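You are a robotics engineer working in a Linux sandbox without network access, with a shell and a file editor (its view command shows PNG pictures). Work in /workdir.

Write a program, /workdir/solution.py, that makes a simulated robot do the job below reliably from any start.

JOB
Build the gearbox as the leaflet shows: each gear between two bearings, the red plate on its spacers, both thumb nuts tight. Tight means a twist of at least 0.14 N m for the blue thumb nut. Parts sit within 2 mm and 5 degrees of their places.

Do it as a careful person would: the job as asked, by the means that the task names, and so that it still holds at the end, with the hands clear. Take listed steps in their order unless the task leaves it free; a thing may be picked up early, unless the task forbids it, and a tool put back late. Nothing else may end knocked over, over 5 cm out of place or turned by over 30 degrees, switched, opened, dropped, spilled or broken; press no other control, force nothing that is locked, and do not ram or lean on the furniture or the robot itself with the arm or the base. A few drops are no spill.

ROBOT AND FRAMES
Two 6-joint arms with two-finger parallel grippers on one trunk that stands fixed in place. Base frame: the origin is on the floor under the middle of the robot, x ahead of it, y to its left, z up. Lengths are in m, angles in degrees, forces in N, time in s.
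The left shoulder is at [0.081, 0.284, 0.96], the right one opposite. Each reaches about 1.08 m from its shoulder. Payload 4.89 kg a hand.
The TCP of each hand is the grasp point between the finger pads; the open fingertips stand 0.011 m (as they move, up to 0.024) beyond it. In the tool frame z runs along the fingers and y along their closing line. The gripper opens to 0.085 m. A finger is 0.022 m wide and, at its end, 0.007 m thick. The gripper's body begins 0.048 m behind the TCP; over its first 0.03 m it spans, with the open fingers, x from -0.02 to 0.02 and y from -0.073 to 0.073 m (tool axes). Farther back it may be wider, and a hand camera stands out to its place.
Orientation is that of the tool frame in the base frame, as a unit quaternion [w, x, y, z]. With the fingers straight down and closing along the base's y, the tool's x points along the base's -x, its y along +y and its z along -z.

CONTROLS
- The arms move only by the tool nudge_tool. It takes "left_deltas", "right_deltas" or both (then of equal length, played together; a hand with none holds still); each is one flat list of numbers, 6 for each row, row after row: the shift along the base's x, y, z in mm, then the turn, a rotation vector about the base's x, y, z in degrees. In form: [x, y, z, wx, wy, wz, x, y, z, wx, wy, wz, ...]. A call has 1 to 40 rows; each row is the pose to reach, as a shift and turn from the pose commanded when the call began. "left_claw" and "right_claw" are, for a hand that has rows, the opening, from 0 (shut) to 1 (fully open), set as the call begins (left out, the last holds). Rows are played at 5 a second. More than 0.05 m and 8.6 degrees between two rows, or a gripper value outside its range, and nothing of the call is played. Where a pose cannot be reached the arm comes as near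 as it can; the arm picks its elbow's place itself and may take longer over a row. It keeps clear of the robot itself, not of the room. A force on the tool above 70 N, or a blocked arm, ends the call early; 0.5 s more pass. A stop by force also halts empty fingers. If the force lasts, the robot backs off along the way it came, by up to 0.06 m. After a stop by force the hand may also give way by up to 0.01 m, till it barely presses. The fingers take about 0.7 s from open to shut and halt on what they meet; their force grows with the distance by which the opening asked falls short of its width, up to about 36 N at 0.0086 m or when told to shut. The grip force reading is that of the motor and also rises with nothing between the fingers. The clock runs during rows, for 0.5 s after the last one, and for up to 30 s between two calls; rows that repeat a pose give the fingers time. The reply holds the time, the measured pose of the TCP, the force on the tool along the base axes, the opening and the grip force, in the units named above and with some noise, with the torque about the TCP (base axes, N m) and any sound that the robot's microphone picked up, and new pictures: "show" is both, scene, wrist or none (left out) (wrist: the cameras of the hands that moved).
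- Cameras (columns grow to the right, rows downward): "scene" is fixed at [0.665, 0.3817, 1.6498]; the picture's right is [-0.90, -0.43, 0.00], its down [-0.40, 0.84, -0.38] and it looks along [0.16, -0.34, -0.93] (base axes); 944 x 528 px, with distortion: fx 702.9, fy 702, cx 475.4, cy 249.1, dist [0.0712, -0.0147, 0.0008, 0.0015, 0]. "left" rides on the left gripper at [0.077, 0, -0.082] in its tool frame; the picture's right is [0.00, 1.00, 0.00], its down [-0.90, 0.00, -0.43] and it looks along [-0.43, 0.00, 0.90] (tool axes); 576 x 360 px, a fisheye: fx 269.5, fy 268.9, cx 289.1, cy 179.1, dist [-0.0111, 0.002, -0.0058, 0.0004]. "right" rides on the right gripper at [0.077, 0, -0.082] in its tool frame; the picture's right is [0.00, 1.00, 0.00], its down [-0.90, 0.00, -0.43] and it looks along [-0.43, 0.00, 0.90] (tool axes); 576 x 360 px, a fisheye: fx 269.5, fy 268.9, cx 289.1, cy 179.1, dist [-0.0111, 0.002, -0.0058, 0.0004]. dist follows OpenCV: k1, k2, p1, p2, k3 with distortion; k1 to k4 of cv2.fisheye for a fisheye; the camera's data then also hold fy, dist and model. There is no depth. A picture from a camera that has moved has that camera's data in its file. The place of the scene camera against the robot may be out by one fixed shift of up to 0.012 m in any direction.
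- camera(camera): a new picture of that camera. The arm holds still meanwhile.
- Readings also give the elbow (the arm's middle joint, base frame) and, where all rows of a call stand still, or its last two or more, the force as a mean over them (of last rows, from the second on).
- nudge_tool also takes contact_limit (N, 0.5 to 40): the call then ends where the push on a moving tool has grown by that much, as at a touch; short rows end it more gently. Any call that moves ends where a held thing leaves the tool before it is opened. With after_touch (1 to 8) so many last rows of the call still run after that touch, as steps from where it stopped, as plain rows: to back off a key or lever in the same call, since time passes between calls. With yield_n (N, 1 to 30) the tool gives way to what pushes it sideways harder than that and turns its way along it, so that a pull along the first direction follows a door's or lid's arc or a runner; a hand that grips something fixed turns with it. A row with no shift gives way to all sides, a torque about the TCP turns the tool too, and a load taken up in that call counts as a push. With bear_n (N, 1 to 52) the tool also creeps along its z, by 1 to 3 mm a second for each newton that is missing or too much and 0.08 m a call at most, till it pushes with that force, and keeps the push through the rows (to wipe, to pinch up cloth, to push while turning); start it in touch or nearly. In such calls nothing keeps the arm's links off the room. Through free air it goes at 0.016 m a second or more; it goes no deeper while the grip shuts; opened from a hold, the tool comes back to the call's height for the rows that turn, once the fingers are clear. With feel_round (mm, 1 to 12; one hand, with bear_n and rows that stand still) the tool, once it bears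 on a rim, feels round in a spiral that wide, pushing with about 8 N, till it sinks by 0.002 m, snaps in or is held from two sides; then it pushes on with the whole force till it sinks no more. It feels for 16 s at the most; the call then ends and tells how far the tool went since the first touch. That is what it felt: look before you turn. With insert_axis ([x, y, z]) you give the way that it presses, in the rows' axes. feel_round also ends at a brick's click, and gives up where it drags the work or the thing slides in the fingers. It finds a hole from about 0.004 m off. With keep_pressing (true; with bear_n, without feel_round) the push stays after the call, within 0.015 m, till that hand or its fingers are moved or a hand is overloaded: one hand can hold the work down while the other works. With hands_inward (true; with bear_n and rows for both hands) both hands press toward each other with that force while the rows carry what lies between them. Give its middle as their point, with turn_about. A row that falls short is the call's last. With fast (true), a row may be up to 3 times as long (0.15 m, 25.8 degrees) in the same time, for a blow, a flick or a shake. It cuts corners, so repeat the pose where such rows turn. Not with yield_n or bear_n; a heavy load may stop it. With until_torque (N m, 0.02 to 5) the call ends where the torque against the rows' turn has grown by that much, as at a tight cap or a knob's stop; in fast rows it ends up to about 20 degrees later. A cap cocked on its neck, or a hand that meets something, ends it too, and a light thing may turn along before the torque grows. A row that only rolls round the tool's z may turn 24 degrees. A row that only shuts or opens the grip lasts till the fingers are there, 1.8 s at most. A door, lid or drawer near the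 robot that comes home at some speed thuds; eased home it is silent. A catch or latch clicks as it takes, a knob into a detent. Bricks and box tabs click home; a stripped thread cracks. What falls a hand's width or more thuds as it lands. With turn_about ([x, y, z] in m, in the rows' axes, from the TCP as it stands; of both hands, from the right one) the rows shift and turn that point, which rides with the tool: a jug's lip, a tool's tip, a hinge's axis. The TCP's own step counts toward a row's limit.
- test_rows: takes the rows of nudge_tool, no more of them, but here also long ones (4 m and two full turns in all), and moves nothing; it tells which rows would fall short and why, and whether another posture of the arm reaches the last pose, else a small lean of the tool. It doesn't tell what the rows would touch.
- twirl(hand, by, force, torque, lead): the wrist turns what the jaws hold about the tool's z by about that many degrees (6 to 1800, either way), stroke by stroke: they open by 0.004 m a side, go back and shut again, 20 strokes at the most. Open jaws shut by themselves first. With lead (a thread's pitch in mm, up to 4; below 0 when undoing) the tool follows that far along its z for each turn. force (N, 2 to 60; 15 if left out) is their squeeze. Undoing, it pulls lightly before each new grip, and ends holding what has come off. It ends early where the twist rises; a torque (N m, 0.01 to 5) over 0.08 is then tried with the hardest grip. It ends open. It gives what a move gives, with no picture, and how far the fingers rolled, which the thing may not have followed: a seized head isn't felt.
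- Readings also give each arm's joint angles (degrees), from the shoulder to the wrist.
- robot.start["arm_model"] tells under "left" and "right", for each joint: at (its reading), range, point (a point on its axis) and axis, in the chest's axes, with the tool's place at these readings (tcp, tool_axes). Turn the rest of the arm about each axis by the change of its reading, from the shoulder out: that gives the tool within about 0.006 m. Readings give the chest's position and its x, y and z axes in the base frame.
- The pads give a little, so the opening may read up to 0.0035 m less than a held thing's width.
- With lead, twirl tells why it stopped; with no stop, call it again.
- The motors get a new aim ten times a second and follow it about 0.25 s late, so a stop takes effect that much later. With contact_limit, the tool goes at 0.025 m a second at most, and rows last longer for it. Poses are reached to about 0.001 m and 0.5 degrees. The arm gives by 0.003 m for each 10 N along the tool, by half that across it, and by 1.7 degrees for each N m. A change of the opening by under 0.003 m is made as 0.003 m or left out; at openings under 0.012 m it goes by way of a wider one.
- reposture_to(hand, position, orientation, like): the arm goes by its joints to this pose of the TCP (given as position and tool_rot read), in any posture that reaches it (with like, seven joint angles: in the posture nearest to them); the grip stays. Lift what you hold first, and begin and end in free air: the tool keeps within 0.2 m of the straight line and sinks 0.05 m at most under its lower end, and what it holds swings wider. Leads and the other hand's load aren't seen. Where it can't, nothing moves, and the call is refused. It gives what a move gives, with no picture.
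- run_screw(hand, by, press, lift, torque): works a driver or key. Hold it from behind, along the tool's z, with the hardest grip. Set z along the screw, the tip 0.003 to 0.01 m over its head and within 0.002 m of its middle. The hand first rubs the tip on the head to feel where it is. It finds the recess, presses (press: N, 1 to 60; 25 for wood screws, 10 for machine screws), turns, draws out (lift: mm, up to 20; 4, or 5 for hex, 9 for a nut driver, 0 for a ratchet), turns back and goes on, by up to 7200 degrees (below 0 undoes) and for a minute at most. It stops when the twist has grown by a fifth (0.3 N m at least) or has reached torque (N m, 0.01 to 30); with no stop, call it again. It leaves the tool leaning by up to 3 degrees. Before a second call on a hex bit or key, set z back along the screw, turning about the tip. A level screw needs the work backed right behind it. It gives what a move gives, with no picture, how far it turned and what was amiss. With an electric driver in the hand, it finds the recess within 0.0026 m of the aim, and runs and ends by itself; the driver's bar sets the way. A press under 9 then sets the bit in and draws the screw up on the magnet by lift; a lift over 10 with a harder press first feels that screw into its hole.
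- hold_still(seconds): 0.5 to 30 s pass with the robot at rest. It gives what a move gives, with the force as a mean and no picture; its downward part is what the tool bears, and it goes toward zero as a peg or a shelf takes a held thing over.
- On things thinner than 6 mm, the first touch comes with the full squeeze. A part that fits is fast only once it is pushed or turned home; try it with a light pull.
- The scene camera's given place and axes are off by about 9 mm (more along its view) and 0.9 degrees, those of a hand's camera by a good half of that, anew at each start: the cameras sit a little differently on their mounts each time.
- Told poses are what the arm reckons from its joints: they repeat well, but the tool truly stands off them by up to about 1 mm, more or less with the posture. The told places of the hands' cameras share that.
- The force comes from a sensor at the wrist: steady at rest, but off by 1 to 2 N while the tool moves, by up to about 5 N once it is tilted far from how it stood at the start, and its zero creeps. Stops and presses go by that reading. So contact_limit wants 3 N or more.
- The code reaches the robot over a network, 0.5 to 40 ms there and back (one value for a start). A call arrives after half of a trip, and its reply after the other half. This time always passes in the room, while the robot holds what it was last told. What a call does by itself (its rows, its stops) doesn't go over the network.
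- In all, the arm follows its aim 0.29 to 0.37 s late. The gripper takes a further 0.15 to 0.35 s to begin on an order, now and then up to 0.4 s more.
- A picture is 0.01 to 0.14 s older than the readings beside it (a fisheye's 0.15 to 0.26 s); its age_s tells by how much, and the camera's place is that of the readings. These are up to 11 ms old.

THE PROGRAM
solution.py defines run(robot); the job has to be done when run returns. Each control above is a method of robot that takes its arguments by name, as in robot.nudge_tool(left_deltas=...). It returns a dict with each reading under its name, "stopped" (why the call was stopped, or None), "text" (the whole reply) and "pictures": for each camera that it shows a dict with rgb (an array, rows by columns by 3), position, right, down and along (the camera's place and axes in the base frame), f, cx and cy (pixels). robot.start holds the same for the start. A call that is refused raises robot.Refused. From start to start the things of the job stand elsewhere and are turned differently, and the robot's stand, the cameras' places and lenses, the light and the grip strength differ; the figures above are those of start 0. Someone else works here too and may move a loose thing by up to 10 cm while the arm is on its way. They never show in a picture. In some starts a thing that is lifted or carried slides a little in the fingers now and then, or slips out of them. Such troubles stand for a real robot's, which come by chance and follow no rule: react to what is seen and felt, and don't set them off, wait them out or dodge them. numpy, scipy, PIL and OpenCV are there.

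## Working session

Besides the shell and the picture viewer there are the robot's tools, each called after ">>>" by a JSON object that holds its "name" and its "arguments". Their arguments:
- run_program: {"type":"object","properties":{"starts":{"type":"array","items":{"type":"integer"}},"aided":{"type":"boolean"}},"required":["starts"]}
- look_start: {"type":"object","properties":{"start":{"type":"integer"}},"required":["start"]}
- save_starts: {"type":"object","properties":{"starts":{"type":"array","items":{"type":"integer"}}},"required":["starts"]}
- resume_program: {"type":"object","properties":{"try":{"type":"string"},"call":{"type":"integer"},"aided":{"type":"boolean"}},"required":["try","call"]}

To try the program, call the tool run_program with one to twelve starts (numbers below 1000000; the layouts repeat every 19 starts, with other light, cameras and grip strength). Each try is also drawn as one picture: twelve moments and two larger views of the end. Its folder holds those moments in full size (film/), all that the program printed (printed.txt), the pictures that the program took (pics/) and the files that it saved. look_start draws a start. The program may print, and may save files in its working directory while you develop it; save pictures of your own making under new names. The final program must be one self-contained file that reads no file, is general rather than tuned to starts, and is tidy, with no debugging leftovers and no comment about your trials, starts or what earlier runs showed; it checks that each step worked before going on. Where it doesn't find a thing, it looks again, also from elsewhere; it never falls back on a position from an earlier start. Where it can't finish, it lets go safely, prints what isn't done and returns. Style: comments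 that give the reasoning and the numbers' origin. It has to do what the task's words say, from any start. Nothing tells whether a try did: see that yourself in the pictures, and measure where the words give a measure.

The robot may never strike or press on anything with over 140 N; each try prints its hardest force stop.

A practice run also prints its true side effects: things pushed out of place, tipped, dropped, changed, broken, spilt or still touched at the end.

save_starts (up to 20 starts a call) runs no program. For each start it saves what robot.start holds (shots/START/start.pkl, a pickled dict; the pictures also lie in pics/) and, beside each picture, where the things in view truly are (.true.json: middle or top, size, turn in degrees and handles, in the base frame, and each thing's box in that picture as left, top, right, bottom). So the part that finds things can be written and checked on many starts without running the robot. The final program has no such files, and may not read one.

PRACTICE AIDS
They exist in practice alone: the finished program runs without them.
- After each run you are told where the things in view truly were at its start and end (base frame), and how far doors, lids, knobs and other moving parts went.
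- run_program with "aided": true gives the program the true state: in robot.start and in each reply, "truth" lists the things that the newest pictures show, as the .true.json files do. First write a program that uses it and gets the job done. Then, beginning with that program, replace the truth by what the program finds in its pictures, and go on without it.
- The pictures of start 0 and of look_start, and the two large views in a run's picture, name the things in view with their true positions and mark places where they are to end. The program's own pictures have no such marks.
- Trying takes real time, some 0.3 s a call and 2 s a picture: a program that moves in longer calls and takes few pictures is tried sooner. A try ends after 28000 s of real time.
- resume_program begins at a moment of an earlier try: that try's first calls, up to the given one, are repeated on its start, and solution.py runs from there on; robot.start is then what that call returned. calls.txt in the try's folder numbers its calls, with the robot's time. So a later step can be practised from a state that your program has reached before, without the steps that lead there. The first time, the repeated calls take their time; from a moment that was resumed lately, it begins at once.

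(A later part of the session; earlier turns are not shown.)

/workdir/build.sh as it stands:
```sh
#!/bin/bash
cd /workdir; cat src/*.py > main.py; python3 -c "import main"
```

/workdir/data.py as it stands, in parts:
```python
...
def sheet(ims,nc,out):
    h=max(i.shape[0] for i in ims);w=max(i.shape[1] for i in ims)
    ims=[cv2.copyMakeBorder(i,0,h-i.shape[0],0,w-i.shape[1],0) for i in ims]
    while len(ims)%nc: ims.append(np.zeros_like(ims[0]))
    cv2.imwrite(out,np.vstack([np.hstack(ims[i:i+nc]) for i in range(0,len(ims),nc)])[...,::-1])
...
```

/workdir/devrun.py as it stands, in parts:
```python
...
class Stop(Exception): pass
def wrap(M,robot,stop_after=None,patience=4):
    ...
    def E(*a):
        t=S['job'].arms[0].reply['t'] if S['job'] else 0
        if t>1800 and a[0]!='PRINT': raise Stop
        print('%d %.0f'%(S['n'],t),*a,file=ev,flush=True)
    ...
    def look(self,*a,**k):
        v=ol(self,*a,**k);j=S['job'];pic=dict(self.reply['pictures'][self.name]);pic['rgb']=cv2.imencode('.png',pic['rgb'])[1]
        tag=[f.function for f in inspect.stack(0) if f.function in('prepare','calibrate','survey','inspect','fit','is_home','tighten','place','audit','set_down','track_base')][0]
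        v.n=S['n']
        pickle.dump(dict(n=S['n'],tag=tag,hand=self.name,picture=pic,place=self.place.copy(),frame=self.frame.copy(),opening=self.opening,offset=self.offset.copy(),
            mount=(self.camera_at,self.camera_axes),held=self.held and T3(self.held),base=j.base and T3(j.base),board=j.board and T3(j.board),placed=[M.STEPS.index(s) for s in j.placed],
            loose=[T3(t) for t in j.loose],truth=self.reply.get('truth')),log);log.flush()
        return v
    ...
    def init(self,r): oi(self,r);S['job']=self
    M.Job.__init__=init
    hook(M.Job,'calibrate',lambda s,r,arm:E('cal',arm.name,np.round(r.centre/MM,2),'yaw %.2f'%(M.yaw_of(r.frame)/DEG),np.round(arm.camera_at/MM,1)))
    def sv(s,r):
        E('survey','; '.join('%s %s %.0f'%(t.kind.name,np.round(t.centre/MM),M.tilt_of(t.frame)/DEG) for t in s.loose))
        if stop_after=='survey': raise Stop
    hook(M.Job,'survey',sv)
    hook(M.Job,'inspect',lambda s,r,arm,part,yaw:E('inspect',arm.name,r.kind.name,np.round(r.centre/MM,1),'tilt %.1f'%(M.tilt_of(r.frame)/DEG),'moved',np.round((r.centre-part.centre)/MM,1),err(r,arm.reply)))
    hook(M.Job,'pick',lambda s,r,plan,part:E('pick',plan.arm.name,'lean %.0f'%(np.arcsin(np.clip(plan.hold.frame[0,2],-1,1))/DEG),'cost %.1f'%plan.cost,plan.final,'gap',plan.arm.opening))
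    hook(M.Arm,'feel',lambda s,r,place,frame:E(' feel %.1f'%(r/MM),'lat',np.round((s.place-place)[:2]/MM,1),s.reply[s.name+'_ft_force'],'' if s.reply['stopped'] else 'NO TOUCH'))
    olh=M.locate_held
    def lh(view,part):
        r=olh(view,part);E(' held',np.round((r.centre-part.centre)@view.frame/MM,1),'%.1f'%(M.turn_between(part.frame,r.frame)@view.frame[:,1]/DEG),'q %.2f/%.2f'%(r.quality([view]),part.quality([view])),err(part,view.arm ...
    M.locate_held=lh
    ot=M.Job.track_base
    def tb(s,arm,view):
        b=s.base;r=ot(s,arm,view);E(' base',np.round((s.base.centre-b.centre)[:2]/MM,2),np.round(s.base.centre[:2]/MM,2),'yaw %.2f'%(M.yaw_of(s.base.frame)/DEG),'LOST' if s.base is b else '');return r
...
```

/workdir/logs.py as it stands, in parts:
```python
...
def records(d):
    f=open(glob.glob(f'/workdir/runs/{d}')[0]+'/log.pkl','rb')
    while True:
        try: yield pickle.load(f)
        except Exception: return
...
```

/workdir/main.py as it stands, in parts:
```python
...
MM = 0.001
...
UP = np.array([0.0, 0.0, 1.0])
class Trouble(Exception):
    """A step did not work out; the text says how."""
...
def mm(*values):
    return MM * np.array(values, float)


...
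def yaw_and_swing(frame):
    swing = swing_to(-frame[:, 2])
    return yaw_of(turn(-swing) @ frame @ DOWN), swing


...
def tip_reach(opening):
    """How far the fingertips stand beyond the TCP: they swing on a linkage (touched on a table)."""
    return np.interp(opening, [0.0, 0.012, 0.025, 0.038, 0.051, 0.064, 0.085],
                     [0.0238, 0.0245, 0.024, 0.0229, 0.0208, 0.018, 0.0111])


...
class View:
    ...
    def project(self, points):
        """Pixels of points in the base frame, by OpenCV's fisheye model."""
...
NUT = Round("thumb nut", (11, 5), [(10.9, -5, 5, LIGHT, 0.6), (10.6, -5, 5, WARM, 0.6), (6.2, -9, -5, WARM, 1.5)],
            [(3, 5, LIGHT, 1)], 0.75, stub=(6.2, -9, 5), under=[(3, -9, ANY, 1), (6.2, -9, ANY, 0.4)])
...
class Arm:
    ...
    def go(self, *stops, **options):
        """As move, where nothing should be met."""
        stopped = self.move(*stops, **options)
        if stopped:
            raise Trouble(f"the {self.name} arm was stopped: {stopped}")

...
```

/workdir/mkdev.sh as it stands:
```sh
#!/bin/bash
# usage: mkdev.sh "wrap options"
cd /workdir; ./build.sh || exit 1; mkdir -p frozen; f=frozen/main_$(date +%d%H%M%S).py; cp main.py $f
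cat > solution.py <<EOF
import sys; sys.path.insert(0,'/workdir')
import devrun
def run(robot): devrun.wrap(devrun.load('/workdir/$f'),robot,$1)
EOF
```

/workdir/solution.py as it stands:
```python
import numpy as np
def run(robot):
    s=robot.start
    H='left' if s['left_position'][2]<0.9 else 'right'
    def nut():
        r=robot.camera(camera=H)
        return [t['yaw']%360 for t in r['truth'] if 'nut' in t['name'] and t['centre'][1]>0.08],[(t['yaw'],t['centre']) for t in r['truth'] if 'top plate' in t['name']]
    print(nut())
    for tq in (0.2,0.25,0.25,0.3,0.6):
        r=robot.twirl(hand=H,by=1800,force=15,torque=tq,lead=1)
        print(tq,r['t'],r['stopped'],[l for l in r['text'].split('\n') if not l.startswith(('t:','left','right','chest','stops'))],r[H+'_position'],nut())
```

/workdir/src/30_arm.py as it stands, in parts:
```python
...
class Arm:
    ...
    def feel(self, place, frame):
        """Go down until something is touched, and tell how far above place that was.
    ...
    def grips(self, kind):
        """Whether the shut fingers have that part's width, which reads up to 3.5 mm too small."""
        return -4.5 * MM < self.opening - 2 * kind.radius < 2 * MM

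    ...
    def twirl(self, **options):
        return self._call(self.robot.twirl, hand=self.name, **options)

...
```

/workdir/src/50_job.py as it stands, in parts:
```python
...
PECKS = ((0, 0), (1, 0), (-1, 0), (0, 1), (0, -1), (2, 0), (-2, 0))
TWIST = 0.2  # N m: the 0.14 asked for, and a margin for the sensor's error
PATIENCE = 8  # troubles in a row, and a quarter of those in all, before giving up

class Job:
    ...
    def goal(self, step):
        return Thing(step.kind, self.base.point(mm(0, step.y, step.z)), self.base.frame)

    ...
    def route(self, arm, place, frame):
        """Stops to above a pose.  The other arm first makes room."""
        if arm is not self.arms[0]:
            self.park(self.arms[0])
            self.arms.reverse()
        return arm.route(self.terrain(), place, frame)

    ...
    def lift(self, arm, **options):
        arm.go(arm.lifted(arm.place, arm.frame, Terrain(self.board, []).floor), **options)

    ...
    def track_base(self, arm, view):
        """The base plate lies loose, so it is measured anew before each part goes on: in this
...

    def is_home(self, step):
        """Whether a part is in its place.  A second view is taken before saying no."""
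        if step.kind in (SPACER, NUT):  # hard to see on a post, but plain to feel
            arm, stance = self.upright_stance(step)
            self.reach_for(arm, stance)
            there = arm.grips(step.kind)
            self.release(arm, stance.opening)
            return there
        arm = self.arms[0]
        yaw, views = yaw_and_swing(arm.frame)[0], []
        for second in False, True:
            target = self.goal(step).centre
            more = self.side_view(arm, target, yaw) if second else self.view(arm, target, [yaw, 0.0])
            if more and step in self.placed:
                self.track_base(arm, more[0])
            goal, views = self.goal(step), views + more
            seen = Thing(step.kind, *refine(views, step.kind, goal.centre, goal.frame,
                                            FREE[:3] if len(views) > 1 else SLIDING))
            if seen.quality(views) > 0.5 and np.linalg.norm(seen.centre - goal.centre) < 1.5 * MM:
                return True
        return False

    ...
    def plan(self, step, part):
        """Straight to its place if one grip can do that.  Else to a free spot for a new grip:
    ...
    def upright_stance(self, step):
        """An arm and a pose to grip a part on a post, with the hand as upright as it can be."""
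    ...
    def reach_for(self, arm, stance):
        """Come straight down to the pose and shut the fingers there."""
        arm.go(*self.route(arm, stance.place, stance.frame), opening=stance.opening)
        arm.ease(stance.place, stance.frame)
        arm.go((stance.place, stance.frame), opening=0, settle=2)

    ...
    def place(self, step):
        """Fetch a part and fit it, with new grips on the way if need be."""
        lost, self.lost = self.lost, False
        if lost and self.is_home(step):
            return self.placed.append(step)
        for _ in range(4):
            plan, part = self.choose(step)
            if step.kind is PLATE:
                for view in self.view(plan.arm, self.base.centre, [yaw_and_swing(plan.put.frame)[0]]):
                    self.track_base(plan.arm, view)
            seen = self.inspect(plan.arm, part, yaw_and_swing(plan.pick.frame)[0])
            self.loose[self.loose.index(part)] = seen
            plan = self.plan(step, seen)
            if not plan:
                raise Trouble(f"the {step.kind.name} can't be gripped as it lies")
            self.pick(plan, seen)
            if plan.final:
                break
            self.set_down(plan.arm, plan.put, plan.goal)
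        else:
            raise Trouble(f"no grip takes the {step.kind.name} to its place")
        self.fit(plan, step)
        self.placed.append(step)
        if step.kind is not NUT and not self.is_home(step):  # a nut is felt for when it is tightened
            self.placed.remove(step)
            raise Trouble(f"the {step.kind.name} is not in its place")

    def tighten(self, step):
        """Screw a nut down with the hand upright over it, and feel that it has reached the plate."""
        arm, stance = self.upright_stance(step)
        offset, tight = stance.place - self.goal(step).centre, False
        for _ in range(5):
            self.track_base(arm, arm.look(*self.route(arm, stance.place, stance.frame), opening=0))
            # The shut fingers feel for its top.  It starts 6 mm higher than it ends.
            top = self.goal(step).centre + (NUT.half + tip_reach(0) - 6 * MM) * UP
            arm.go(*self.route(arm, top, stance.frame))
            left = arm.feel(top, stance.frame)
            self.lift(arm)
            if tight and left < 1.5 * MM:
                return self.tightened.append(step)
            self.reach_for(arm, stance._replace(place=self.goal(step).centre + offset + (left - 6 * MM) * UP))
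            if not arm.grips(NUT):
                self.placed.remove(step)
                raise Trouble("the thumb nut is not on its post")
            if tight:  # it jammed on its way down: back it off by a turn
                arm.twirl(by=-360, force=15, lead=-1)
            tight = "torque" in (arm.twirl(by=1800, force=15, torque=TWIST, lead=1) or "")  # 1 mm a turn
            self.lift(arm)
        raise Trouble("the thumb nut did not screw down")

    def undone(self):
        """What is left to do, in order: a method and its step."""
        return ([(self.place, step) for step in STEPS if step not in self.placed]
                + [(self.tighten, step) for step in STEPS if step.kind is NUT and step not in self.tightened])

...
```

```bash
cd /workdir && python3 - <<'EOF'
def sub(path, old, new):
    s=open(path).read(); assert s.count(old)==1,(path,old,s.count(old)); open(path,'w').write(s.replace(old,new))
J='src/50_job.py'
s=open(J).read()
a=s.index('    def tighten(self, step):');b=s.index('    def undone(self):')
s=s[:a]+'''    def grip_nut(self, step):
        """Grip a nut on its post with the hand upright.  Returns the arm, and how far the nut
        still is from the plate, which the shut fingers first feel on its top."""
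        arm, stance = self.upright_stance(step)
        offset = stance.place - self.goal(step).centre
        self.resight(arm, stance.frame)
        centre = self.goal(step).centre
        top = centre + (NUT.half + tip_reach(0)) * UP
        arm.go(*self.route(arm, top, stance.frame), opening=0)
        rise = arm.feel(top, stance.frame)
        self.lift(arm)
        self.reach_for(arm, stance._replace(place=centre + offset + rise * UP))
        if not arm.grips(NUT):
            self.placed.remove(step)
            raise Trouble("the thumb nut is not on its post")
        return arm, THREAD + rise

    def tighten(self, step):
        """Screw a nut down.  It counts as tight when it is felt to be on the plate and then
        stands the twist once more."""
        stiff = False
        for _ in range(4):
            arm, left = self.grip_nut(step)
            down = left < 1.5 * MM
            if stiff and not down:  # it jammed on its way: back it off by a turn
                arm.twirl(by=-360, lead=-PITCH / MM)
            # Two and a half turns fit into one call.
            stops = (arm.twirl(by=900, torque=TWIST, lead=PITCH / MM)
                     for _ in np.arange(0, max(left / PITCH, 0) + 1, 2.5))
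            stiff = any("torque" in (stop or "") for stop in stops)
            self.lift(arm)
            if down and stiff:
                return self.tightened.append(step)
        raise Trouble("the thumb nut did not screw down")

'''+s[b:]
open(J,'w').write(s)
sub(J,'''TWIST = 0.2  # N m: the 0.14 asked for, and a margin for the sensor's error
''','''# N m: over the 0.14 asked for by more than the sensor's error, and well under the 0.35
# at which the fingers slip or the whole loose gearbox turns along.
TWIST = 0.22
PITCH, THREAD = 1 * MM, 6 * MM  # the posts' thread, and how far a nut runs down it
''')
sub(J,'''    def is_home(self, step):''','''    def resight(self, arm, frame):
        """Track the base plate in a picture of its own, with the hand turned like frame."""
        for view in self.view(arm, self.base.centre + 20 * MM * UP, [yaw_and_swing(frame)[0], 0.0]):
            self.track_base(arm, view)

    def is_home(self, step):''')
sub(J,'''                for view in self.view(plan.arm, self.base.centre, [yaw_and_swing(plan.put.frame)[0]]):
                    self.track_base(plan.arm, view)
''','''                self.resight(plan.arm, plan.put.frame)
''')
sub(J,'goal.centre) < 1.5 * MM:','goal.centre) < 2 * MM:')
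EOF
sed -i "s/'audit','set_down','track_base')\]\[0\]/'set_down','track_base','resight')][0]/" devrun.py
python3 - <<'EOF'
s=open('/workdir/devrun.py').read()
s=s.replace("E('pick',plan.arm.name,","E('pick',plan.arm.name,'grip %.0f'%plan.arm.reply[plan.arm.name+'_grip_force'],")
open('/workdir/devrun.py','w').write(s)
EOF
./mkdev.sh ""
```

```text
(no output)
```

>>> {"name": "run_program", "arguments": {"starts": [0,6,8,9,11,12,13,14,15,16,17], "aided": true}}

```text
start 0: the program ran to its end; ended at 1020 s after 283 calls; force stops 0; side effects: none; picture: runs/022_start0/film.png
truly, at the start (base frame, m): small sealed bearing middle [0.84, 0.275, 0.752], turned -90.0 degrees; small sealed bearing middle [0.84, 0.21, 0.752], turned -90.0 degrees; small gear middle [0.912, 0.285, 0.764], turned 131.0 degrees; small sealed bearing middle [0.765, 0.275, 0.752], turned -90.0 degrees; small sealed bearing middle [0.772, 0.213, 0.752], turned -100.0 degrees; medium gear middle [0.925, 0.205, 0.767], turned -90.0 degrees; large sealed bearing middle [0.857, -0.085, 0.752], turned 77.0 degrees; large sealed bearing middle [0.84, -0.175, 0.752], turned -90.0 degrees; large gear middle [0.925, -0.12, 0.767], turned -90.0 degrees; gearbox top plate middle [0.755, 0.05, 0.76], turned -90.0 degrees; spacer sleeve middle [0.75, -0.077, 0.762], turned 57.0 degrees; spacer sleeve middle [0.68, -0.15, 0.754], turned 163.0 degrees; blue thumb nut middle [0.958, 0.09, 0.755], turned -90.0 degrees; blue thumb nut middle [0.958, 0.01, 0.755], turned -90.0 degrees; gearbox kit board middle [0.84, 0.05, 0.751], turned -90.0 degrees
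truly, at the end (base frame, m): small sealed bearing middle [0.876, 0.095, 0.786], turned -170.0 degrees; small gear middle [0.876, 0.095, 0.773], turned 60.0 degrees; small sealed bearing middle [0.875, 0.063, 0.786], turned 160.0 degrees; medium gear middle [0.875, 0.063, 0.773], turned -170.0 degrees; large sealed bearing middle [0.874, 0.017, 0.786], turned 145.0 degrees; large gear middle [0.874, 0.017, 0.773], turned -21.0 degrees; gearbox top plate middle [0.875, 0.05, 0.789], turned -91.0 degrees; spacer sleeve middle [0.876, 0.126, 0.77], turned -4.0 degrees; blue thumb nut middle [0.873, -0.026, 0.8], turned 170.0 degrees; blue thumb nut middle [0.876, 0.125, 0.8], turned -164.0 degrees
[63] trouble: the fingers did not close on the small bearing
[283] the gearbox is built
real 1119 s, sim 1020 s

start 6: the program ran to its end; ended at 415 s after 135 calls; force stops 0; side effects: none; picture: runs/022_start6/film.png
truly, at the start (base frame, m): small sealed bearing middle [0.79, 0.125, 0.752], turned -90.0 degrees; small sealed bearing middle [0.79, 0.06, 0.752], turned -90.0 degrees; small gear middle [0.875, 0.125, 0.767], turned -90.0 degrees; small sealed bearing middle [0.704, 0.12, 0.752], turned -91.0 degrees; small sealed bearing middle [0.715, 0.06, 0.752], turned -90.0 degrees; medium gear middle [0.875, 0.055, 0.767], turned -90.0 degrees; large sealed bearing middle [0.799, -0.269, 0.752], turned -22.0 degrees; large sealed bearing middle [0.79, -0.325, 0.752], turned -90.0 degrees; large gear middle [0.875, -0.27, 0.767], turned -90.0 degrees; gearbox top plate middle [0.705, -0.1, 0.76], turned -90.0 degrees; spacer sleeve middle [0.777, -0.216, 0.762], turned 44.0 degrees; spacer sleeve middle [0.932, -0.302, 0.762], turned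 120.0 degrees; blue thumb nut middle [0.908, -0.043, 0.755], turned -120.0 degrees; blue thumb nut middle [0.908, -0.14, 0.755], turned -90.0 degrees; gearbox kit board middle [0.79, -0.1, 0.751], turned -90.0 degrees; gearbox base plate middle [0.825, -0.1, 0.777], turned -90.0 degrees
truly, at the end (base frame, m): small sealed bearing middle [0.79, 0.125, 0.752], turned -90.0 degrees; small sealed bearing middle [0.79, 0.06, 0.752], turned -90.0 degrees; small gear middle [0.875, 0.125, 0.767], turned -90.0 degrees; small sealed bearing middle [0.824, -0.087, 0.76], turned -28.0 degrees; small sealed bearing middle [0.825, -0.054, 0.76], turned -11.0 degrees; medium gear middle [0.875, 0.055, 0.767], turned -90.0 degrees; large sealed bearing middle [0.823, -0.132, 0.76], turned 66.0 degrees; large sealed bearing middle [0.79, -0.325, 0.752], turned -90.0 degrees; large gear middle [0.875, -0.27, 0.767], turned -90.0 degrees; gearbox top plate middle [0.705, -0.1, 0.76], turned -90.0 degrees; spacer sleeve middle [0.777, -0.216, 0.762], turned 44.0 degrees; spacer sleeve middle [0.932, -0.302, 0.762], turned 120.0 degrees; blue thumb nut middle [0.908, -0.043, 0.755], turned -120.0 degrees; blue thumb nut middle [0.908, -0.14, 0.755], turned -90.0 degrees
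[64] trouble: the small bearing did not go in
[88] trouble: the right arm was stopped: stopped in row 3 (right hand): the held thing left the tool; the commanded pose is now the measured one
[111] trouble: the fingers did not close on the small bearing
[132] trouble: the right arm was stopped: stopped in row 3 (right hand): the held thing left the tool; the commanded pose is now the measured one
[132] giving up: it failed too often
[135] not done: place small bearing, place medium gear, place small gear, place large gear, place large bearing, place small bearing, place small bearing, place spacer, place spacer, place red plate, place thumb nut, place thumb nut, tighten thumb nut, tighten thumb nut
real 512 s, sim 415 s

start 8: the program ran to its end; ended at 1100 s after 313 calls; force stops 0; side effects: none; picture: runs/022_start8/film.png
truly, at the start (base frame, m): small sealed bearing middle [0.787, 0.256, 0.752], turned -152.0 degrees; small sealed bearing middle [0.792, 0.197, 0.752], turned 83.0 degrees; small gear middle [0.875, 0.275, 0.767], turned -90.0 degrees; small sealed bearing middle [0.715, 0.275, 0.752], turned -90.0 degrees; small sealed bearing middle [0.715, 0.21, 0.752], turned -90.0 degrees; medium gear middle [0.875, 0.205, 0.767], turned -90.0 degrees; large sealed bearing middle [0.79, -0.105, 0.752], turned -90.0 degrees; large sealed bearing middle [0.79, -0.175, 0.752], turned -90.0 degrees; large gear middle [0.875, -0.12, 0.767], turned -90.0 degrees; gearbox top plate middle [0.705, 0.05, 0.76], turned -90.0 degrees; spacer sleeve middle [0.719, -0.207, 0.762], turned 50.0 degrees; spacer sleeve middle [0.644, -0.241, 0.754], turned -141.0 degrees; blue thumb nut middle [0.89, 0.074, 0.755], turned 5.0 degrees; blue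 thumb nut middle [0.908, 0.01, 0.755], turned -90.0 degrees; gearbox kit board middle [0.79, 0.05, 0.751], turned -90.0 degrees; gearbox base plate middle [0.825, 0.05, 0.777], turned -90.0 degrees
truly, at the end (base frame, m): small gear middle [0.826, 0.096, 0.773], turned 177.0 degrees; small sealed bearing middle [0.826, 0.095, 0.786], turned -174.0 degrees; small sealed bearing middle [0.824, 0.063, 0.786], turned -173.0 degrees; medium gear middle [0.824, 0.063, 0.773], turned -173.0 degrees; large sealed bearing middle [0.82, 0.017, 0.786], turned -16.0 degrees; large gear middle [0.821, 0.018, 0.773], turned -14.0 degrees; gearbox top plate middle [0.823, 0.05, 0.789], turned -94.0 degrees; spacer sleeve middle [0.818, -0.026, 0.77], turned 166.0 degrees; blue thumb nut middle [0.818, -0.026, 0.8], turned 18.0 degrees; blue thumb nut middle [0.828, 0.126, 0.8], turned 179.0 degrees
[51] trouble: the fingers did not close on the small bearing
[221] trouble: the thumb nut slid in the fingers
[313] the gearbox is built
real 1235 s, sim 1100 s

start 9: the program ran to its end; ended at 995 s after 279 calls; force stops 0; side effects: none; picture: runs/022_start9/film.png
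truly, at the start (base frame, m): small sealed bearing middle [0.79, 0.175, 0.752], turned -90.0 degrees; small sealed bearing middle [0.78, 0.1, 0.752], turned 5.0 degrees; small gear middle [0.861, 0.173, 0.764], turned 71.0 degrees; small sealed bearing middle [0.715, 0.175, 0.752], turned -90.0 degrees; small sealed bearing middle [0.724, 0.094, 0.752], turned 56.0 degrees; medium gear middle [0.875, 0.105, 0.767], turned -90.0 degrees; large sealed bearing middle [0.79, -0.205, 0.752], turned -90.0 degrees; large sealed bearing middle [0.79, -0.275, 0.752], turned -90.0 degrees; large gear middle [0.857, -0.208, 0.764], turned -36.0 degrees; gearbox top plate middle [0.705, -0.05, 0.76], turned -90.0 degrees; spacer sleeve middle [0.893, -0.046, 0.762], turned 129.0 degrees; spacer sleeve middle [0.629, -0.204, 0.754], turned -125.0 degrees; blue thumb nut middle [0.908, -0.01, 0.755], turned -90.0 degrees; blue thumb nut middle [0.908, -0.09, 0.755], turned -90.0 degrees; gearbox kit board middle [0.79, -0.05, 0.751], turned -90.0 degrees; gearbox base plate middle [0.825, -0.05, 0.777], turned -90.0 degrees
truly, at the end (base frame, m): small sealed bearing middle [0.823, -0.005, 0.786], turned -169.0 degrees; small gear middle [0.823, -0.005, 0.773], turned -18.0 degrees; small sealed bearing middle [0.823, -0.038, 0.786], turned -30.0 degrees; medium gear middle [0.823, -0.038, 0.773], turned -171.0 degrees; large sealed bearing middle [0.823, -0.084, 0.786], turned -10.0 degrees; large gear middle [0.823, -0.084, 0.773], turned 107.0 degrees; gearbox top plate middle [0.823, -0.051, 0.789], turned -90.0 degrees; spacer sleeve middle [0.824, 0.025, 0.77], turned -171.0 degrees; blue thumb nut middle [0.823, 0.025, 0.8], turned -56.0 degrees; blue thumb nut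 middle [0.823, -0.127, 0.8], turned 147.0 degrees
[95] trouble: the large gear is not where it was seen
[279] the gearbox is built
real 1135 s, sim 996 s

start 11: the program ran to its end; ended at 1492 s after 320 calls; force stops 0; side effects: none; picture: runs/022_start11/film.png
truly, at the start (base frame, m): small sealed bearing middle [0.84, 0.275, 0.752], turned -90.0 degrees; small sealed bearing middle [0.84, 0.21, 0.752], turned -90.0 degrees; small gear middle [0.916, 0.257, 0.764], turned 171.0 degrees; small sealed bearing middle [0.765, 0.275, 0.752], turned -90.0 degrees; small sealed bearing middle [0.765, 0.21, 0.752], turned -90.0 degrees; medium gear middle [0.925, 0.205, 0.767], turned -90.0 degrees; large sealed bearing middle [0.84, -0.105, 0.752], turned -90.0 degrees; large sealed bearing middle [0.84, -0.175, 0.752], turned -90.0 degrees; large gear middle [0.925, -0.12, 0.767], turned -90.0 degrees; gearbox top plate middle [0.755, 0.05, 0.76], turned -90.0 degrees; spacer sleeve middle [0.756, -0.074, 0.762], turned -150.0 degrees; spacer sleeve middle [0.702, -0.244, 0.754], turned -48.0 degrees; blue thumb nut middle [0.941, 0.104, 0.755], turned 106.0 degrees; blue thumb nut middle [0.958, 0.01, 0.755], turned -90.0 degrees; gearbox kit board middle [0.84, 0.05, 0.751], turned -90.0 degrees
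truly, at the end (base frame, m): small sealed bearing middle [0.879, 0.098, 0.786], turned -176.0 degrees; small gear middle [0.879, 0.098, 0.773], turned 5.0 degrees; small sealed bearing middle [0.875, 0.065, 0.786], turned -176.0 degrees; medium gear middle [0.875, 0.065, 0.773], turned -156.0 degrees; large sealed bearing middle [0.869, 0.02, 0.786], turned -19.0 degrees; large gear middle [0.869, 0.02, 0.773], turned -26.0 degrees; gearbox top plate middle [0.874, 0.053, 0.789], turned -97.0 degrees; blue thumb nut middle [0.864, -0.023, 0.8], turned -4.0 degrees; blue thumb nut middle [0.883, 0.128, 0.8], turned 149.0 degrees
[261] trouble: the thumb nut did not screw down
[320] the gearbox is built
real 1666 s, sim 1492 s

start 12: the program ran to its end; ended at 1088 s after 288 calls; force stops 0; side effects: none; picture: runs/022_start12/film.png
truly, at the start (base frame, m): small sealed bearing middle [0.796, 0.216, 0.752], turned -36.0 degrees; small sealed bearing middle [0.79, 0.16, 0.752], turned -90.0 degrees; small gear middle [0.89, 0.208, 0.764], turned 99.0 degrees; small sealed bearing middle [0.714, 0.208, 0.752], turned 8.0 degrees; small sealed bearing middle [0.696, 0.164, 0.752], turned -70.0 degrees; medium gear middle [0.875, 0.155, 0.767], turned -90.0 degrees; large sealed bearing middle [0.79, -0.155, 0.752], turned -90.0 degrees; large sealed bearing middle [0.79, -0.225, 0.752], turned -90.0 degrees; large gear middle [0.875, -0.17, 0.767], turned -90.0 degrees; gearbox top plate middle [0.705, 0.0, 0.76], turned -90.0 degrees; spacer sleeve middle [0.953, -0.056, 0.754], turned 30.0 degrees; spacer sleeve middle [0.717, -0.293, 0.754], turned 131.0 degrees; blue thumb nut middle [0.927, 0.045, 0.755], turned 17.0 degrees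; blue thumb nut middle [0.909, -0.053, 0.755], turned -3.0 degrees; gearbox kit board middle [0.79, 0.0, 0.751], turned -90.0 degrees; gearbox base plate middle [0.825, 0.0, 0.777], turned -90.0 degrees
truly, at the end (base frame, m): small sealed bearing middle [0.826, 0.046, 0.786], turned -117.0 degrees; small gear middle [0.826, 0.046, 0.773], turned 57.0 degrees; small sealed bearing middle [0.825, 0.012, 0.786], turned -74.0 degrees; medium gear middle [0.825, 0.012, 0.773], turned 158.0 degrees; large sealed bearing middle [0.823, -0.034, 0.786], turned -2.0 degrees; large gear middle [0.823, -0.034, 0.773], turned -12.0 degrees; gearbox top plate middle [0.825, -0.001, 0.789], turned -92.0 degrees; spacer sleeve middle [0.827, 0.075, 0.77], turned -62.0 degrees; spacer sleeve middle [0.823, -0.077, 0.77], turned -140.0 degrees; blue thumb nut middle [0.822, -0.077, 0.8], turned -98.0 degrees; blue thumb nut middle [0.827, 0.075, 0.8], turned 22.0 degrees
[63] trouble: the fingers did not close on the small bearing
[288] the gearbox is built
real 1174 s, sim 1088 s

start 13: the program ran to its end; ended at 968 s after 258 calls; force stops 0; side effects: none; picture: runs/022_start13/film.png
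truly, at the start (base frame, m): small sealed bearing middle [0.79, 0.325, 0.752], turned -90.0 degrees; small sealed bearing middle [0.79, 0.26, 0.752], turned -90.0 degrees; small gear middle [0.894, 0.341, 0.764], turned 124.0 degrees; small sealed bearing middle [0.715, 0.325, 0.752], turned -90.0 degrees; small sealed bearing middle [0.715, 0.26, 0.752], turned -90.0 degrees; medium gear middle [0.882, 0.272, 0.764], turned 56.0 degrees; large sealed bearing middle [0.804, -0.074, 0.752], turned -4.0 degrees; large sealed bearing middle [0.79, -0.125, 0.752], turned -90.0 degrees; large gear middle [0.875, -0.07, 0.767], turned -90.0 degrees; gearbox top plate middle [0.705, 0.1, 0.76], turned -90.0 degrees; spacer sleeve middle [0.747, -0.093, 0.762], turned -69.0 degrees; spacer sleeve middle [0.904, -0.019, 0.762], turned -24.0 degrees; blue thumb nut middle [0.893, 0.157, 0.755], turned -173.0 degrees; blue thumb nut middle [0.908, 0.06, 0.755], turned -90.0 degrees; gearbox kit board middle [0.79, 0.1, 0.751], turned -90.0 degrees; gearbox base plate middle [0.825, 0.1, 0.777], turned -90.0 degrees
truly, at the end (base frame, m): small sealed bearing middle [0.824, 0.115, 0.786], turned 179.0 degrees; small gear middle [0.826, 0.147, 0.773], turned 3.0 degrees; small sealed bearing middle [0.825, 0.147, 0.786], turned 178.0 degrees; medium gear middle [0.824, 0.115, 0.773], turned -96.0 degrees; large sealed bearing middle [0.823, 0.069, 0.786], turned -12.0 degrees; large gear middle [0.823, 0.069, 0.773], turned -12.0 degrees; gearbox top plate middle [0.824, 0.102, 0.789], turned -92.0 degrees; spacer sleeve middle [0.822, 0.026, 0.77], turned -131.0 degrees; blue thumb nut middle [0.822, 0.025, 0.8], turned 85.0 degrees; blue thumb nut middle [0.826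, 0.177, 0.8], turned -13.0 degrees
[258] the gearbox is built
real 1101 s, sim 968 s

start 14: the program ran to its end; ended at 972 s after 269 calls; force stops 0; side effects: none; picture: runs/022_start14/film.png
truly, at the start (base frame, m): small sealed bearing middle [0.84, 0.275, 0.752], turned -90.0 degrees; small sealed bearing middle [0.84, 0.21, 0.752], turned -90.0 degrees; small gear middle [0.925, 0.275, 0.767], turned -90.0 degrees; small sealed bearing middle [0.765, 0.275, 0.752], turned -90.0 degrees; small sealed bearing middle [0.765, 0.21, 0.752], turned -90.0 degrees; medium gear middle [0.925, 0.205, 0.767], turned -90.0 degrees; large sealed bearing middle [0.84, -0.105, 0.752], turned -90.0 degrees; large sealed bearing middle [0.84, -0.163, 0.752], turned -148.0 degrees; large gear middle [0.925, -0.12, 0.767], turned -90.0 degrees; gearbox top plate middle [0.755, 0.05, 0.76], turned -90.0 degrees; spacer sleeve middle [0.938, -0.211, 0.762], turned 136.0 degrees; spacer sleeve middle [0.972, -0.058, 0.762], turned 6.0 degrees; blue thumb nut middle [0.958, 0.09, 0.755], turned -90.0 degrees; blue thumb nut middle [0.958, 0.01, 0.755], turned -90.0 degrees; gearbox kit board middle [0.84, 0.05, 0.751], turned -90.0 degrees
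truly, at the end (base frame, m): small sealed bearing middle [0.878, 0.094, 0.786], turned -170.0 degrees; small gear middle [0.878, 0.094, 0.773], turned 178.0 degrees; small sealed bearing middle [0.877, 0.061, 0.786], turned -170.0 degrees; medium gear middle [0.877, 0.061, 0.773], turned -172.0 degrees; large sealed bearing middle [0.876, 0.016, 0.786], turned -21.0 degrees; large gear middle [0.876, 0.016, 0.773], turned -22.0 degrees; gearbox top plate middle [0.877, 0.048, 0.789], turned -92.0 degrees; spacer sleeve middle [0.879, 0.124, 0.77], turned 32.0 degrees; blue thumb nut middle [0.874, -0.027, 0.8], turned 173.0 degrees; blue thumb nut middle [0.879, 0.125, 0.8], turned -168.0 degrees
[269] the gearbox is built
real 1061 s, sim 972 s

start 15: the program ran to its end; ended at 936 s after 256 calls; force stops 0; side effects: none; picture: runs/022_start15/film.png
truly, at the start (base frame, m): small sealed bearing middle [0.805, 0.335, 0.752], turned 29.0 degrees; small sealed bearing middle [0.794, 0.278, 0.752], turned -104.0 degrees; small gear middle [0.875, 0.325, 0.767], turned -90.0 degrees; small sealed bearing middle [0.715, 0.325, 0.752], turned -90.0 degrees; small sealed bearing middle [0.715, 0.26, 0.752], turned -90.0 degrees; medium gear middle [0.875, 0.255, 0.767], turned -90.0 degrees; large sealed bearing middle [0.79, -0.055, 0.752], turned -90.0 degrees; large sealed bearing middle [0.79, -0.125, 0.752], turned -90.0 degrees; large gear middle [0.908, -0.074, 0.764], turned 7.0 degrees; gearbox top plate middle [0.705, 0.1, 0.76], turned -90.0 degrees; spacer sleeve middle [0.626, -0.111, 0.754], turned -49.0 degrees; spacer sleeve middle [0.659, -0.026, 0.762], turned -34.0 degrees; blue thumb nut middle [0.908, 0.14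, 0.755], turned -90.0 degrees; blue thumb nut middle [0.908, 0.06, 0.755], turned -90.0 degrees; gearbox kit board middle [0.79, 0.1, 0.751], turned -90.0 degrees
truly, at the end (base frame, m): small sealed bearing middle [0.823, 0.148, 0.786], turned -63.0 degrees; small gear middle [0.823, 0.148, 0.773], turned 178.0 degrees; small sealed bearing middle [0.822, 0.116, 0.786], turned 177.0 degrees; medium gear middle [0.822, 0.115, 0.773], turned 178.0 degrees; large sealed bearing middle [0.82, 0.07, 0.786], turned -12.0 degrees; large gear middle [0.82, 0.07, 0.773], turned 86.0 degrees; gearbox top plate middle [0.821, 0.103, 0.789], turned -92.0 degrees; spacer sleeve middle [0.819, 0.027, 0.77], turned -112.0 degrees; blue thumb nut middle [0.819, 0.026, 0.8], turned 172.0 degrees; blue thumb nut middle [0.824, 0.178, 0.8], turned 115.0 degrees
[256] the gearbox is built
real 1112 s, sim 936 s

start 16: the program ran to its end; ended at 1025 s after 293 calls; force stops 0; side effects: none; picture: runs/022_start16/film.png
truly, at the start (base frame, m): small sealed bearing middle [0.79, 0.225, 0.752], turned -90.0 degrees; small sealed bearing middle [0.79, 0.16, 0.752], turned -90.0 degrees; small gear middle [0.875, 0.225, 0.767], turned -90.0 degrees; small sealed bearing middle [0.715, 0.225, 0.752], turned -90.0 degrees; small sealed bearing middle [0.735, 0.149, 0.752], turned 156.0 degrees; medium gear middle [0.859, 0.162, 0.764], turned 1.0 degrees; large sealed bearing middle [0.79, -0.155, 0.752], turned -90.0 degrees; large sealed bearing middle [0.773, -0.215, 0.752], turned 17.0 degrees; large gear middle [0.875, -0.17, 0.767], turned -90.0 degrees; gearbox top plate middle [0.705, 0.0, 0.76], turned -90.0 degrees; spacer sleeve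 middle [0.927, -0.077, 0.762], turned 173.0 degrees; spacer sleeve middle [0.866, -0.231, 0.762], turned -178.0 degrees; blue thumb nut middle [0.908, 0.04, 0.755], turned -90.0 degrees; blue thumb nut middle [0.908, -0.04, 0.755], turned -90.0 degrees; gearbox kit board middle [0.79, 0.0, 0.751], turned -90.0 degrees; gearbox base plate middle [0.825, 0.0, 0.777], turned -90.0 degrees
truly, at the end (base frame, m): small sealed bearing middle [0.825, 0.046, 0.786], turned 179.0 degrees; small gear middle [0.825, 0.046, 0.773], turned 178.0 degrees; small sealed bearing middle [0.824, 0.013, 0.786], turned -171.0 degrees; medium gear middle [0.825, 0.013, 0.773], turned -70.0 degrees; large sealed bearing middle [0.823, -0.033, 0.786], turned 104.0 degrees; large gear middle [0.823, -0.033, 0.773], turned -22.0 degrees; gearbox top plate middle [0.824, -0.001, 0.789], turned -92.0 degrees; blue thumb nut middle [0.822, -0.076, 0.8], turned 174.0 degrees; blue thumb nut middle [0.826, 0.076, 0.8], turned 172.0 degrees
[168] trouble: the right arm was stopped: stopped in row 5 (right hand): the held thing left the tool; the commanded pose is now the measured one
[293] the gearbox is built
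real 1113 s, sim 1026 s

start 17: the program ran to its end; ended at 933 s after 263 calls; force stops 0; side effects: none; picture: runs/022_start17/film.png
truly, at the start (base frame, m): small sealed bearing middle [0.79, 0.125, 0.752], turned -90.0 degrees; small sealed bearing middle [0.777, 0.061, 0.752], turned -123.0 degrees; small gear middle [0.875, 0.125, 0.767], turned -90.0 degrees; small sealed bearing middle [0.715, 0.125, 0.752], turned -90.0 degrees; small sealed bearing middle [0.73, 0.042, 0.752], turned -150.0 degrees; medium gear middle [0.876, 0.036, 0.764], turned 125.0 degrees; large sealed bearing middle [0.787, -0.268, 0.752], turned -152.0 degrees; large sealed bearing middle [0.79, -0.325, 0.752], turned -90.0 degrees; large gear middle [0.875, -0.27, 0.767], turned -90.0 degrees; gearbox top plate middle [0.705, -0.1, 0.76], turned -90.0 degrees; spacer sleeve middle [0.66, -0.282, 0.762], turned 104.0 degrees; spacer sleeve middle [0.704, -0.22, 0.762], turned -39.0 degrees; blue thumb nut middle [0.901, -0.043, 0.755], turned 51.0 degrees; blue thumb nut middle [0.908, -0.14, 0.755], turned -90.0 degrees; gearbox kit board middle [0.79, -0.1, 0.751], turned -90.0 degrees; gearbox base plate middle [0.825, -0.1, 0.777], turned -90.0 degrees
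truly, at the end (base frame, m): small sealed bearing middle [0.825, -0.052, 0.786], turned -170.0 degrees; small sealed bearing middle [0.824, -0.085, 0.786], turned -53.0 degrees; small gear middle [0.824, -0.052, 0.773], turned -171.0 degrees; medium gear middle [0.824, -0.085, 0.773], turned 155.0 degrees; large sealed bearing middle [0.824, -0.13, 0.786], turned 0.0 degrees; large gear middle [0.824, -0.131, 0.773], turned 0.0 degrees; gearbox top plate middle [0.824, -0.098, 0.789], turned -90.0 degrees; spacer sleeve middle [0.824, -0.022, 0.77], turned 42.0 degrees; blue thumb nut middle [0.824, -0.022, 0.8], turned 65.0 degrees; blue thumb nut middle [0.823, -0.174, 0.8], turned -61.0 degrees
[263] the gearbox is built
real 1073 s, sim 933 s
```

```bash
cd /workdir; sed -n '8,200p' runs/022_start6/events.txt | cut -c1-190; echo; grep -A70 "home red" runs/022_start11/events.txt | cut -c1-190 | grep -v " base "; grep -h -o "grip [0-9]*" runs/022_start*/events.txt | sort | uniq -c | tr '\n' ' '
```

```text
38 129  held [-0. -0. -0.] -0.7 q 0.98/0.97 err [ 0.4  0.1 -0. ] tilt 1
38 129  base [ 0.53 -0.01] [ 825.31 -100.17] yaw -0.21 
40 135  feel 0.1 lat [ 0.2 -0. ] [0.0, 0.1, 0.9] 
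43 139  base [-0.28  0.07] [ 825.03 -100.1 ] yaw -0.16 
43 139 home large bearing -32.5 4 True err [-0.1  0.4  0.3] tilt 0
45 146 inspect right small bearing [704.1 120.  752.3] tilt 0.0 moved [ 0.2 -0.1  0.5] err [ 0.1 -0.   0.3] tilt 0
49 154 pick right grip 41 lean 0 cost 1.0 True gap 0.022
50 158  held [-0.2  0.  -0.1] 0.0 q 1.02/0.98 err [-0.3 -0.3  0.4] tilt 1
50 158  base [-0.17  0.26] [824.85 -99.84] yaw -0.00 
52 163  feel 0.3 lat [-0.1 -0.4] [0.1, -0.4, 0.8] 
55 167  base [ 0.35 -0.14] [825.21 -99.98] yaw -0.21 
55 167 home small bearing 12.9 4 True err [ 0.3 -0.1  0.3] tilt 0
57 176 inspect right small bearing [714.9  59.9 752.3] tilt 0.0 moved [0.3 0.1 0.4] err [-0.1 -0.1  0.3] tilt 0
61 185 pick right grip 40 lean 0 cost 1.0 True gap 0.022
62 188  held [-0.1 -0.  -0. ] 0.5 q 1.03/1.03 err [0.3 0.  0.3] tilt 1
62 188  base [-0.28  0.05] [824.93 -99.94] yaw -0.19 
64 194  feel 4.7 lat [ 0.5 -0.3] [0.2, -1.0, 1.3] 
64 194 PRINT trouble: the small bearing did not go in
69 202 home small bearing 45.75 4 False err [-9.9 -0.2  0.3] tilt 0
82 231 survey red plate [ 705. -100.  765.] 0; small gear [875. 125. 767.] 0; large bearing [ 790. -325.  752.] 0; thumb nut [ 907. -141.  757.] 0; thumb nut [908. -44. 757.] 0; small bearin
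85 259 inspect right small bearing [835.  -54.2 760. ] tilt 0.0 moved [ 0.3 -0.3 -0.1] err [ 0.  -0.2 -0. ] tilt 0
88 265   call right ['stopped in row 3 (right hand): the held thing left the tool; the commanded pose is now the measured one'] [ 0.8343 -0.0545  0.788 ] 
88 265 PRINT trouble: the right arm was stopped: stopped in row 3 (right hand): the held thing left the tool; the commanded pose is now the measured one
103 298 survey red plate [ 704. -100.  766.] 0; small gear [875. 124. 767.] 0; large bearing [ 790. -325.  752.] 0; thumb nut [907. -44. 757.] 0; thumb nut [ 908. -141.  756.] 0; small beari
106 332 inspect right small bearing [828.4 -54.4 760.4] tilt 0.0 moved [ 0.5 -0.2  0.2] err [ 0.4 -0.4  0.4] tilt 0
111 341 PRINT trouble: the fingers did not close on the small bearing
126 371 survey red plate [ 704. -100.  765.] 0; small gear [875. 125. 768.] 0; large bearing [ 790. -325.  752.] 0; thumb nut [ 908. -140.  757.] 0; thumb nut [907. -43. 757.] 0; small beari
129 402 inspect right small bearing [828.4 -54.  759.8] tilt 0.0 moved [ 0.2 -0.2 -0.2] err [ 0.4  0.  -0.2] tilt 0
132 409   call right ['stopped in row 3 (right hand): the held thing left the tool; the commanded pose is now the measured one'] [ 0.8286 -0.054   0.788 ] 
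132 409 PRINT trouble: the right arm was stopped: stopped in row 3 (right hand): the held thing left the tool; the commanded pose is now the measured one
132 409 PRINT giving up: it failed too often
135 415 PRINT not done: place small bearing, place medium gear, place small gear, place large gear, place large bearing, place small bearing, place small bearing, place spacer, place spacer,

193 494 home red plate 0 37 True err [-1.5  0.7  3.4] tilt 0
195 500 inspect left thumb nut [940.  104.6 756.4] tilt 0.0 moved [ 0.3  0.2 -0. ] err [-1.   0.6  1.4] tilt 0
199 509 pick left grip 21 lean -10 cost 1.8 True gap 0.0221
200 512  held [-0.5 -0.  -0.4] 5.1 q 0.85/0.65 err [-0.2  1.1  0.4] tilt 0
202 516  feel -0.2 lat [-0.  -0.3] [-0.5, 0.1, 0.5] 
206 527 inspect left thumb nut [957.2  10.8 756.4] tilt 0.0 moved [ 1.1 -0.2 -0.1] err [-0.8  0.8  1.4] tilt 0
210 536 pick left grip 21 lean -20 cost 3.1 True gap 0.0216
211 540  held [-0.4  0.  -0.3] 1.8 q 0.74/0.57 err [-0.5  1.2  1.6] tilt 0
213 544  feel -0.2 lat [0.1 0.4] [-0.6, 0.2, 0.2] 
219 559  feel 0.5 lat [ 0.2 -0.5] [-0.8, 0.0, 5.9] NO TOUCH
224 616   call right ['fingers rolled: 900.0', 'strokes: 6'] [ 0.8718 -0.027   0.8259] [0.01, -0.06, -0.01]
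225 676   call right ['fingers rolled: 900.0', 'strokes: 6'] [ 0.8707 -0.0269  0.8253] [-0.02, -0.08, 0.0]
226 714   call right ['fingers rolled: 340.0', 'strokes: 4', 'stopped: the twist at the wrist rose to the torque asked for'] [ 0.8703 -0.0268  0.8244] [-0.08, 0.03, -0.04]
233 728  feel -5.5 lat [0.3 0.3] [-0.2, 0.2, 3.4] NO TOUCH
238 810   call right ['fingers rolled: 778.0', 'strokes: 9'] [ 0.8694 -0.0268  0.8205] [-0.06, 0.02, -0.03]
244 821  feel -5.6 lat [-0.1  0.1] [-0.3, 1.5, 2.9] NO TOUCH
249 885   call right ['fingers rolled: 870.0', 'strokes: 6'] [ 0.8691 -0.027   0.8204] [0.0, -0.05, -0.02]
255 897  feel -5.6 lat [-0.1  0.1] [-0.7, -0.7, 4.1] NO TOUCH
260 972   call right ['fingers rolled: 482.0', 'strokes: 7'] [ 0.8641 -0.0263  0.8194] [-0.04, -0.06, -0.02]
261 972 PRINT trouble: the thumb nut did not screw down
268 984  feel -5.5 lat [0.2 0.2] [-0.8, 0.4, 4.2] NO TOUCH
273 1017   call right ['fingers rolled: 241.0', 'strokes: 4', 'stopped: the twist at the wrist rose to the torque asked for'] [ 0.8644 -0.0265  0.8203] [-0.04, 0.01, -0.01]
278 1029  feel 0.4 lat [ 0. -0.] [-1.4, 0.2, 0.5] 
283 1095   call left ['fingers rolled: 900.0', 'strokes: 7'] [0.8776 0.1263 0.8256] [-0.03, -0.07, -0.01]
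284 1156   call left ['fingers rolled: 900.0', 'strokes: 7'] [0.8771 0.1266 0.8234] [0.01, -0.13, -0.01]
285 1223   call left ['fingers rolled: 900.0', 'strokes: 7'] [0.8767 0.1279 0.8221] [0.07, -0.14, 0.0]
291 1233  feel -5.8 lat [-0.3  0.4] [-1.9, -0.7, 3.2] NO TOUCH
296 1308   call left ['fingers rolled: 810.0', 'strokes: 8'] [0.8797 0.1283 0.8199] [0.03, -0.14, -0.01]
302 1320  feel -5.7 lat [-0.1 -0.2] [-1.1, 0.2, 4.2] NO TOUCH
307 1410   call left ['fingers rolled: 667.0', 'strokes: 9'] [0.8803 0.1285 0.8201] [0.11, 0.0, 0.0]
313 1420  feel -5.6 lat [-0.1  0.1] [-2.0, 0.2, 4.9] NO TOUCH
318 1487   call left ['fingers rolled: 479.0', 'strokes: 8', 'stopped: the twist at the wrist rose to the torque asked for'] [0.8817 0.1284 0.8199] [-0.07, 0.02, -0.01]
320 1492 PRINT the gearbox is built
      3 grip 20      11 grip 21       1 grip 22      17 grip 23      11 grip 24       3 grip 34      11 grip 35      14 grip 36       7 grip 39      25 grip 40      14 grip 41      14 grip 42       2 grip 43      12 grip 44 
```

```bash
cd /workdir && export OMP_NUM_THREADS=1 OPENBLAS_NUM_THREADS=1; cat > t_pics.py <<'EOF'
from logs import *
import sys
d=sys.argv[1];lo,hi=map(int,sys.argv[2:4]);c=mm(*map(float,sys.argv[4].split(',')));half=int(sys.argv[5]) if len(sys.argv)>5 else 60
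ims=[]
for r in records(d):
    if lo<=r['n']<=hi and r['tag']!='survey':
        v=view(r);u=v.project(c)
        im=cv2.getRectSubPix(v.rgb,(2*half,2*half),(float(u[0]),float(u[1])))
        im=np.uint8(255*(cv2.resize(im,(360,360),interpolation=cv2.INTER_CUBIC)/255.)**0.8)
        cv2.putText(im,'%d %s'%(r['n'],r['tag']),(5,20),0,.6,(255,255,0),2);ims.append(im)
        print(r['n'],r['tag'],[(t['name'][:14],t['centre'],t['tilt']) for t in r['truth'] or [] if np.linalg.norm(t['centre']-c)<.03])
sheet(ims[:12],4,'v/pics.png')
EOF
python3 t_pics.py 022_start6 62 135 825,-54,762; sed -n 60,70p runs/022_start6/calls.txt
```

```text
62 fit []
68 is_home [('small sealed b', [0.835, -0.054, 0.76], 0)]
69 is_home [('small sealed b', [0.835, -0.054, 0.76], 0)]
84 inspect [('small sealed b', [0.835, -0.054, 0.76], 0)]
85 inspect [('small sealed b', [0.835, -0.054, 0.76], 0)]
105 inspect [('small sealed b', [0.828, -0.054, 0.76], 0)]
106 inspect [('small sealed b', [0.828, -0.054, 0.76], 0)]
128 inspect [('small sealed b', [0.828, -0.054, 0.76], 0)]
129 inspect [('small sealed b', [0.828, -0.054, 0.76], 0)]
60 183.2 s nudge_tool
61 184.7 s nudge_tool
62 188.2 s nudge_tool
63 191.5 s nudge_tool
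64 193.5 s nudge_tool
65 194.5 s nudge_tool
66 195.9 s nudge_tool
67 197.0 s nudge_tool
68 198.7 s nudge_tool
69 202.3 s nudge_tool
70 205.1 s nudge_tool
```

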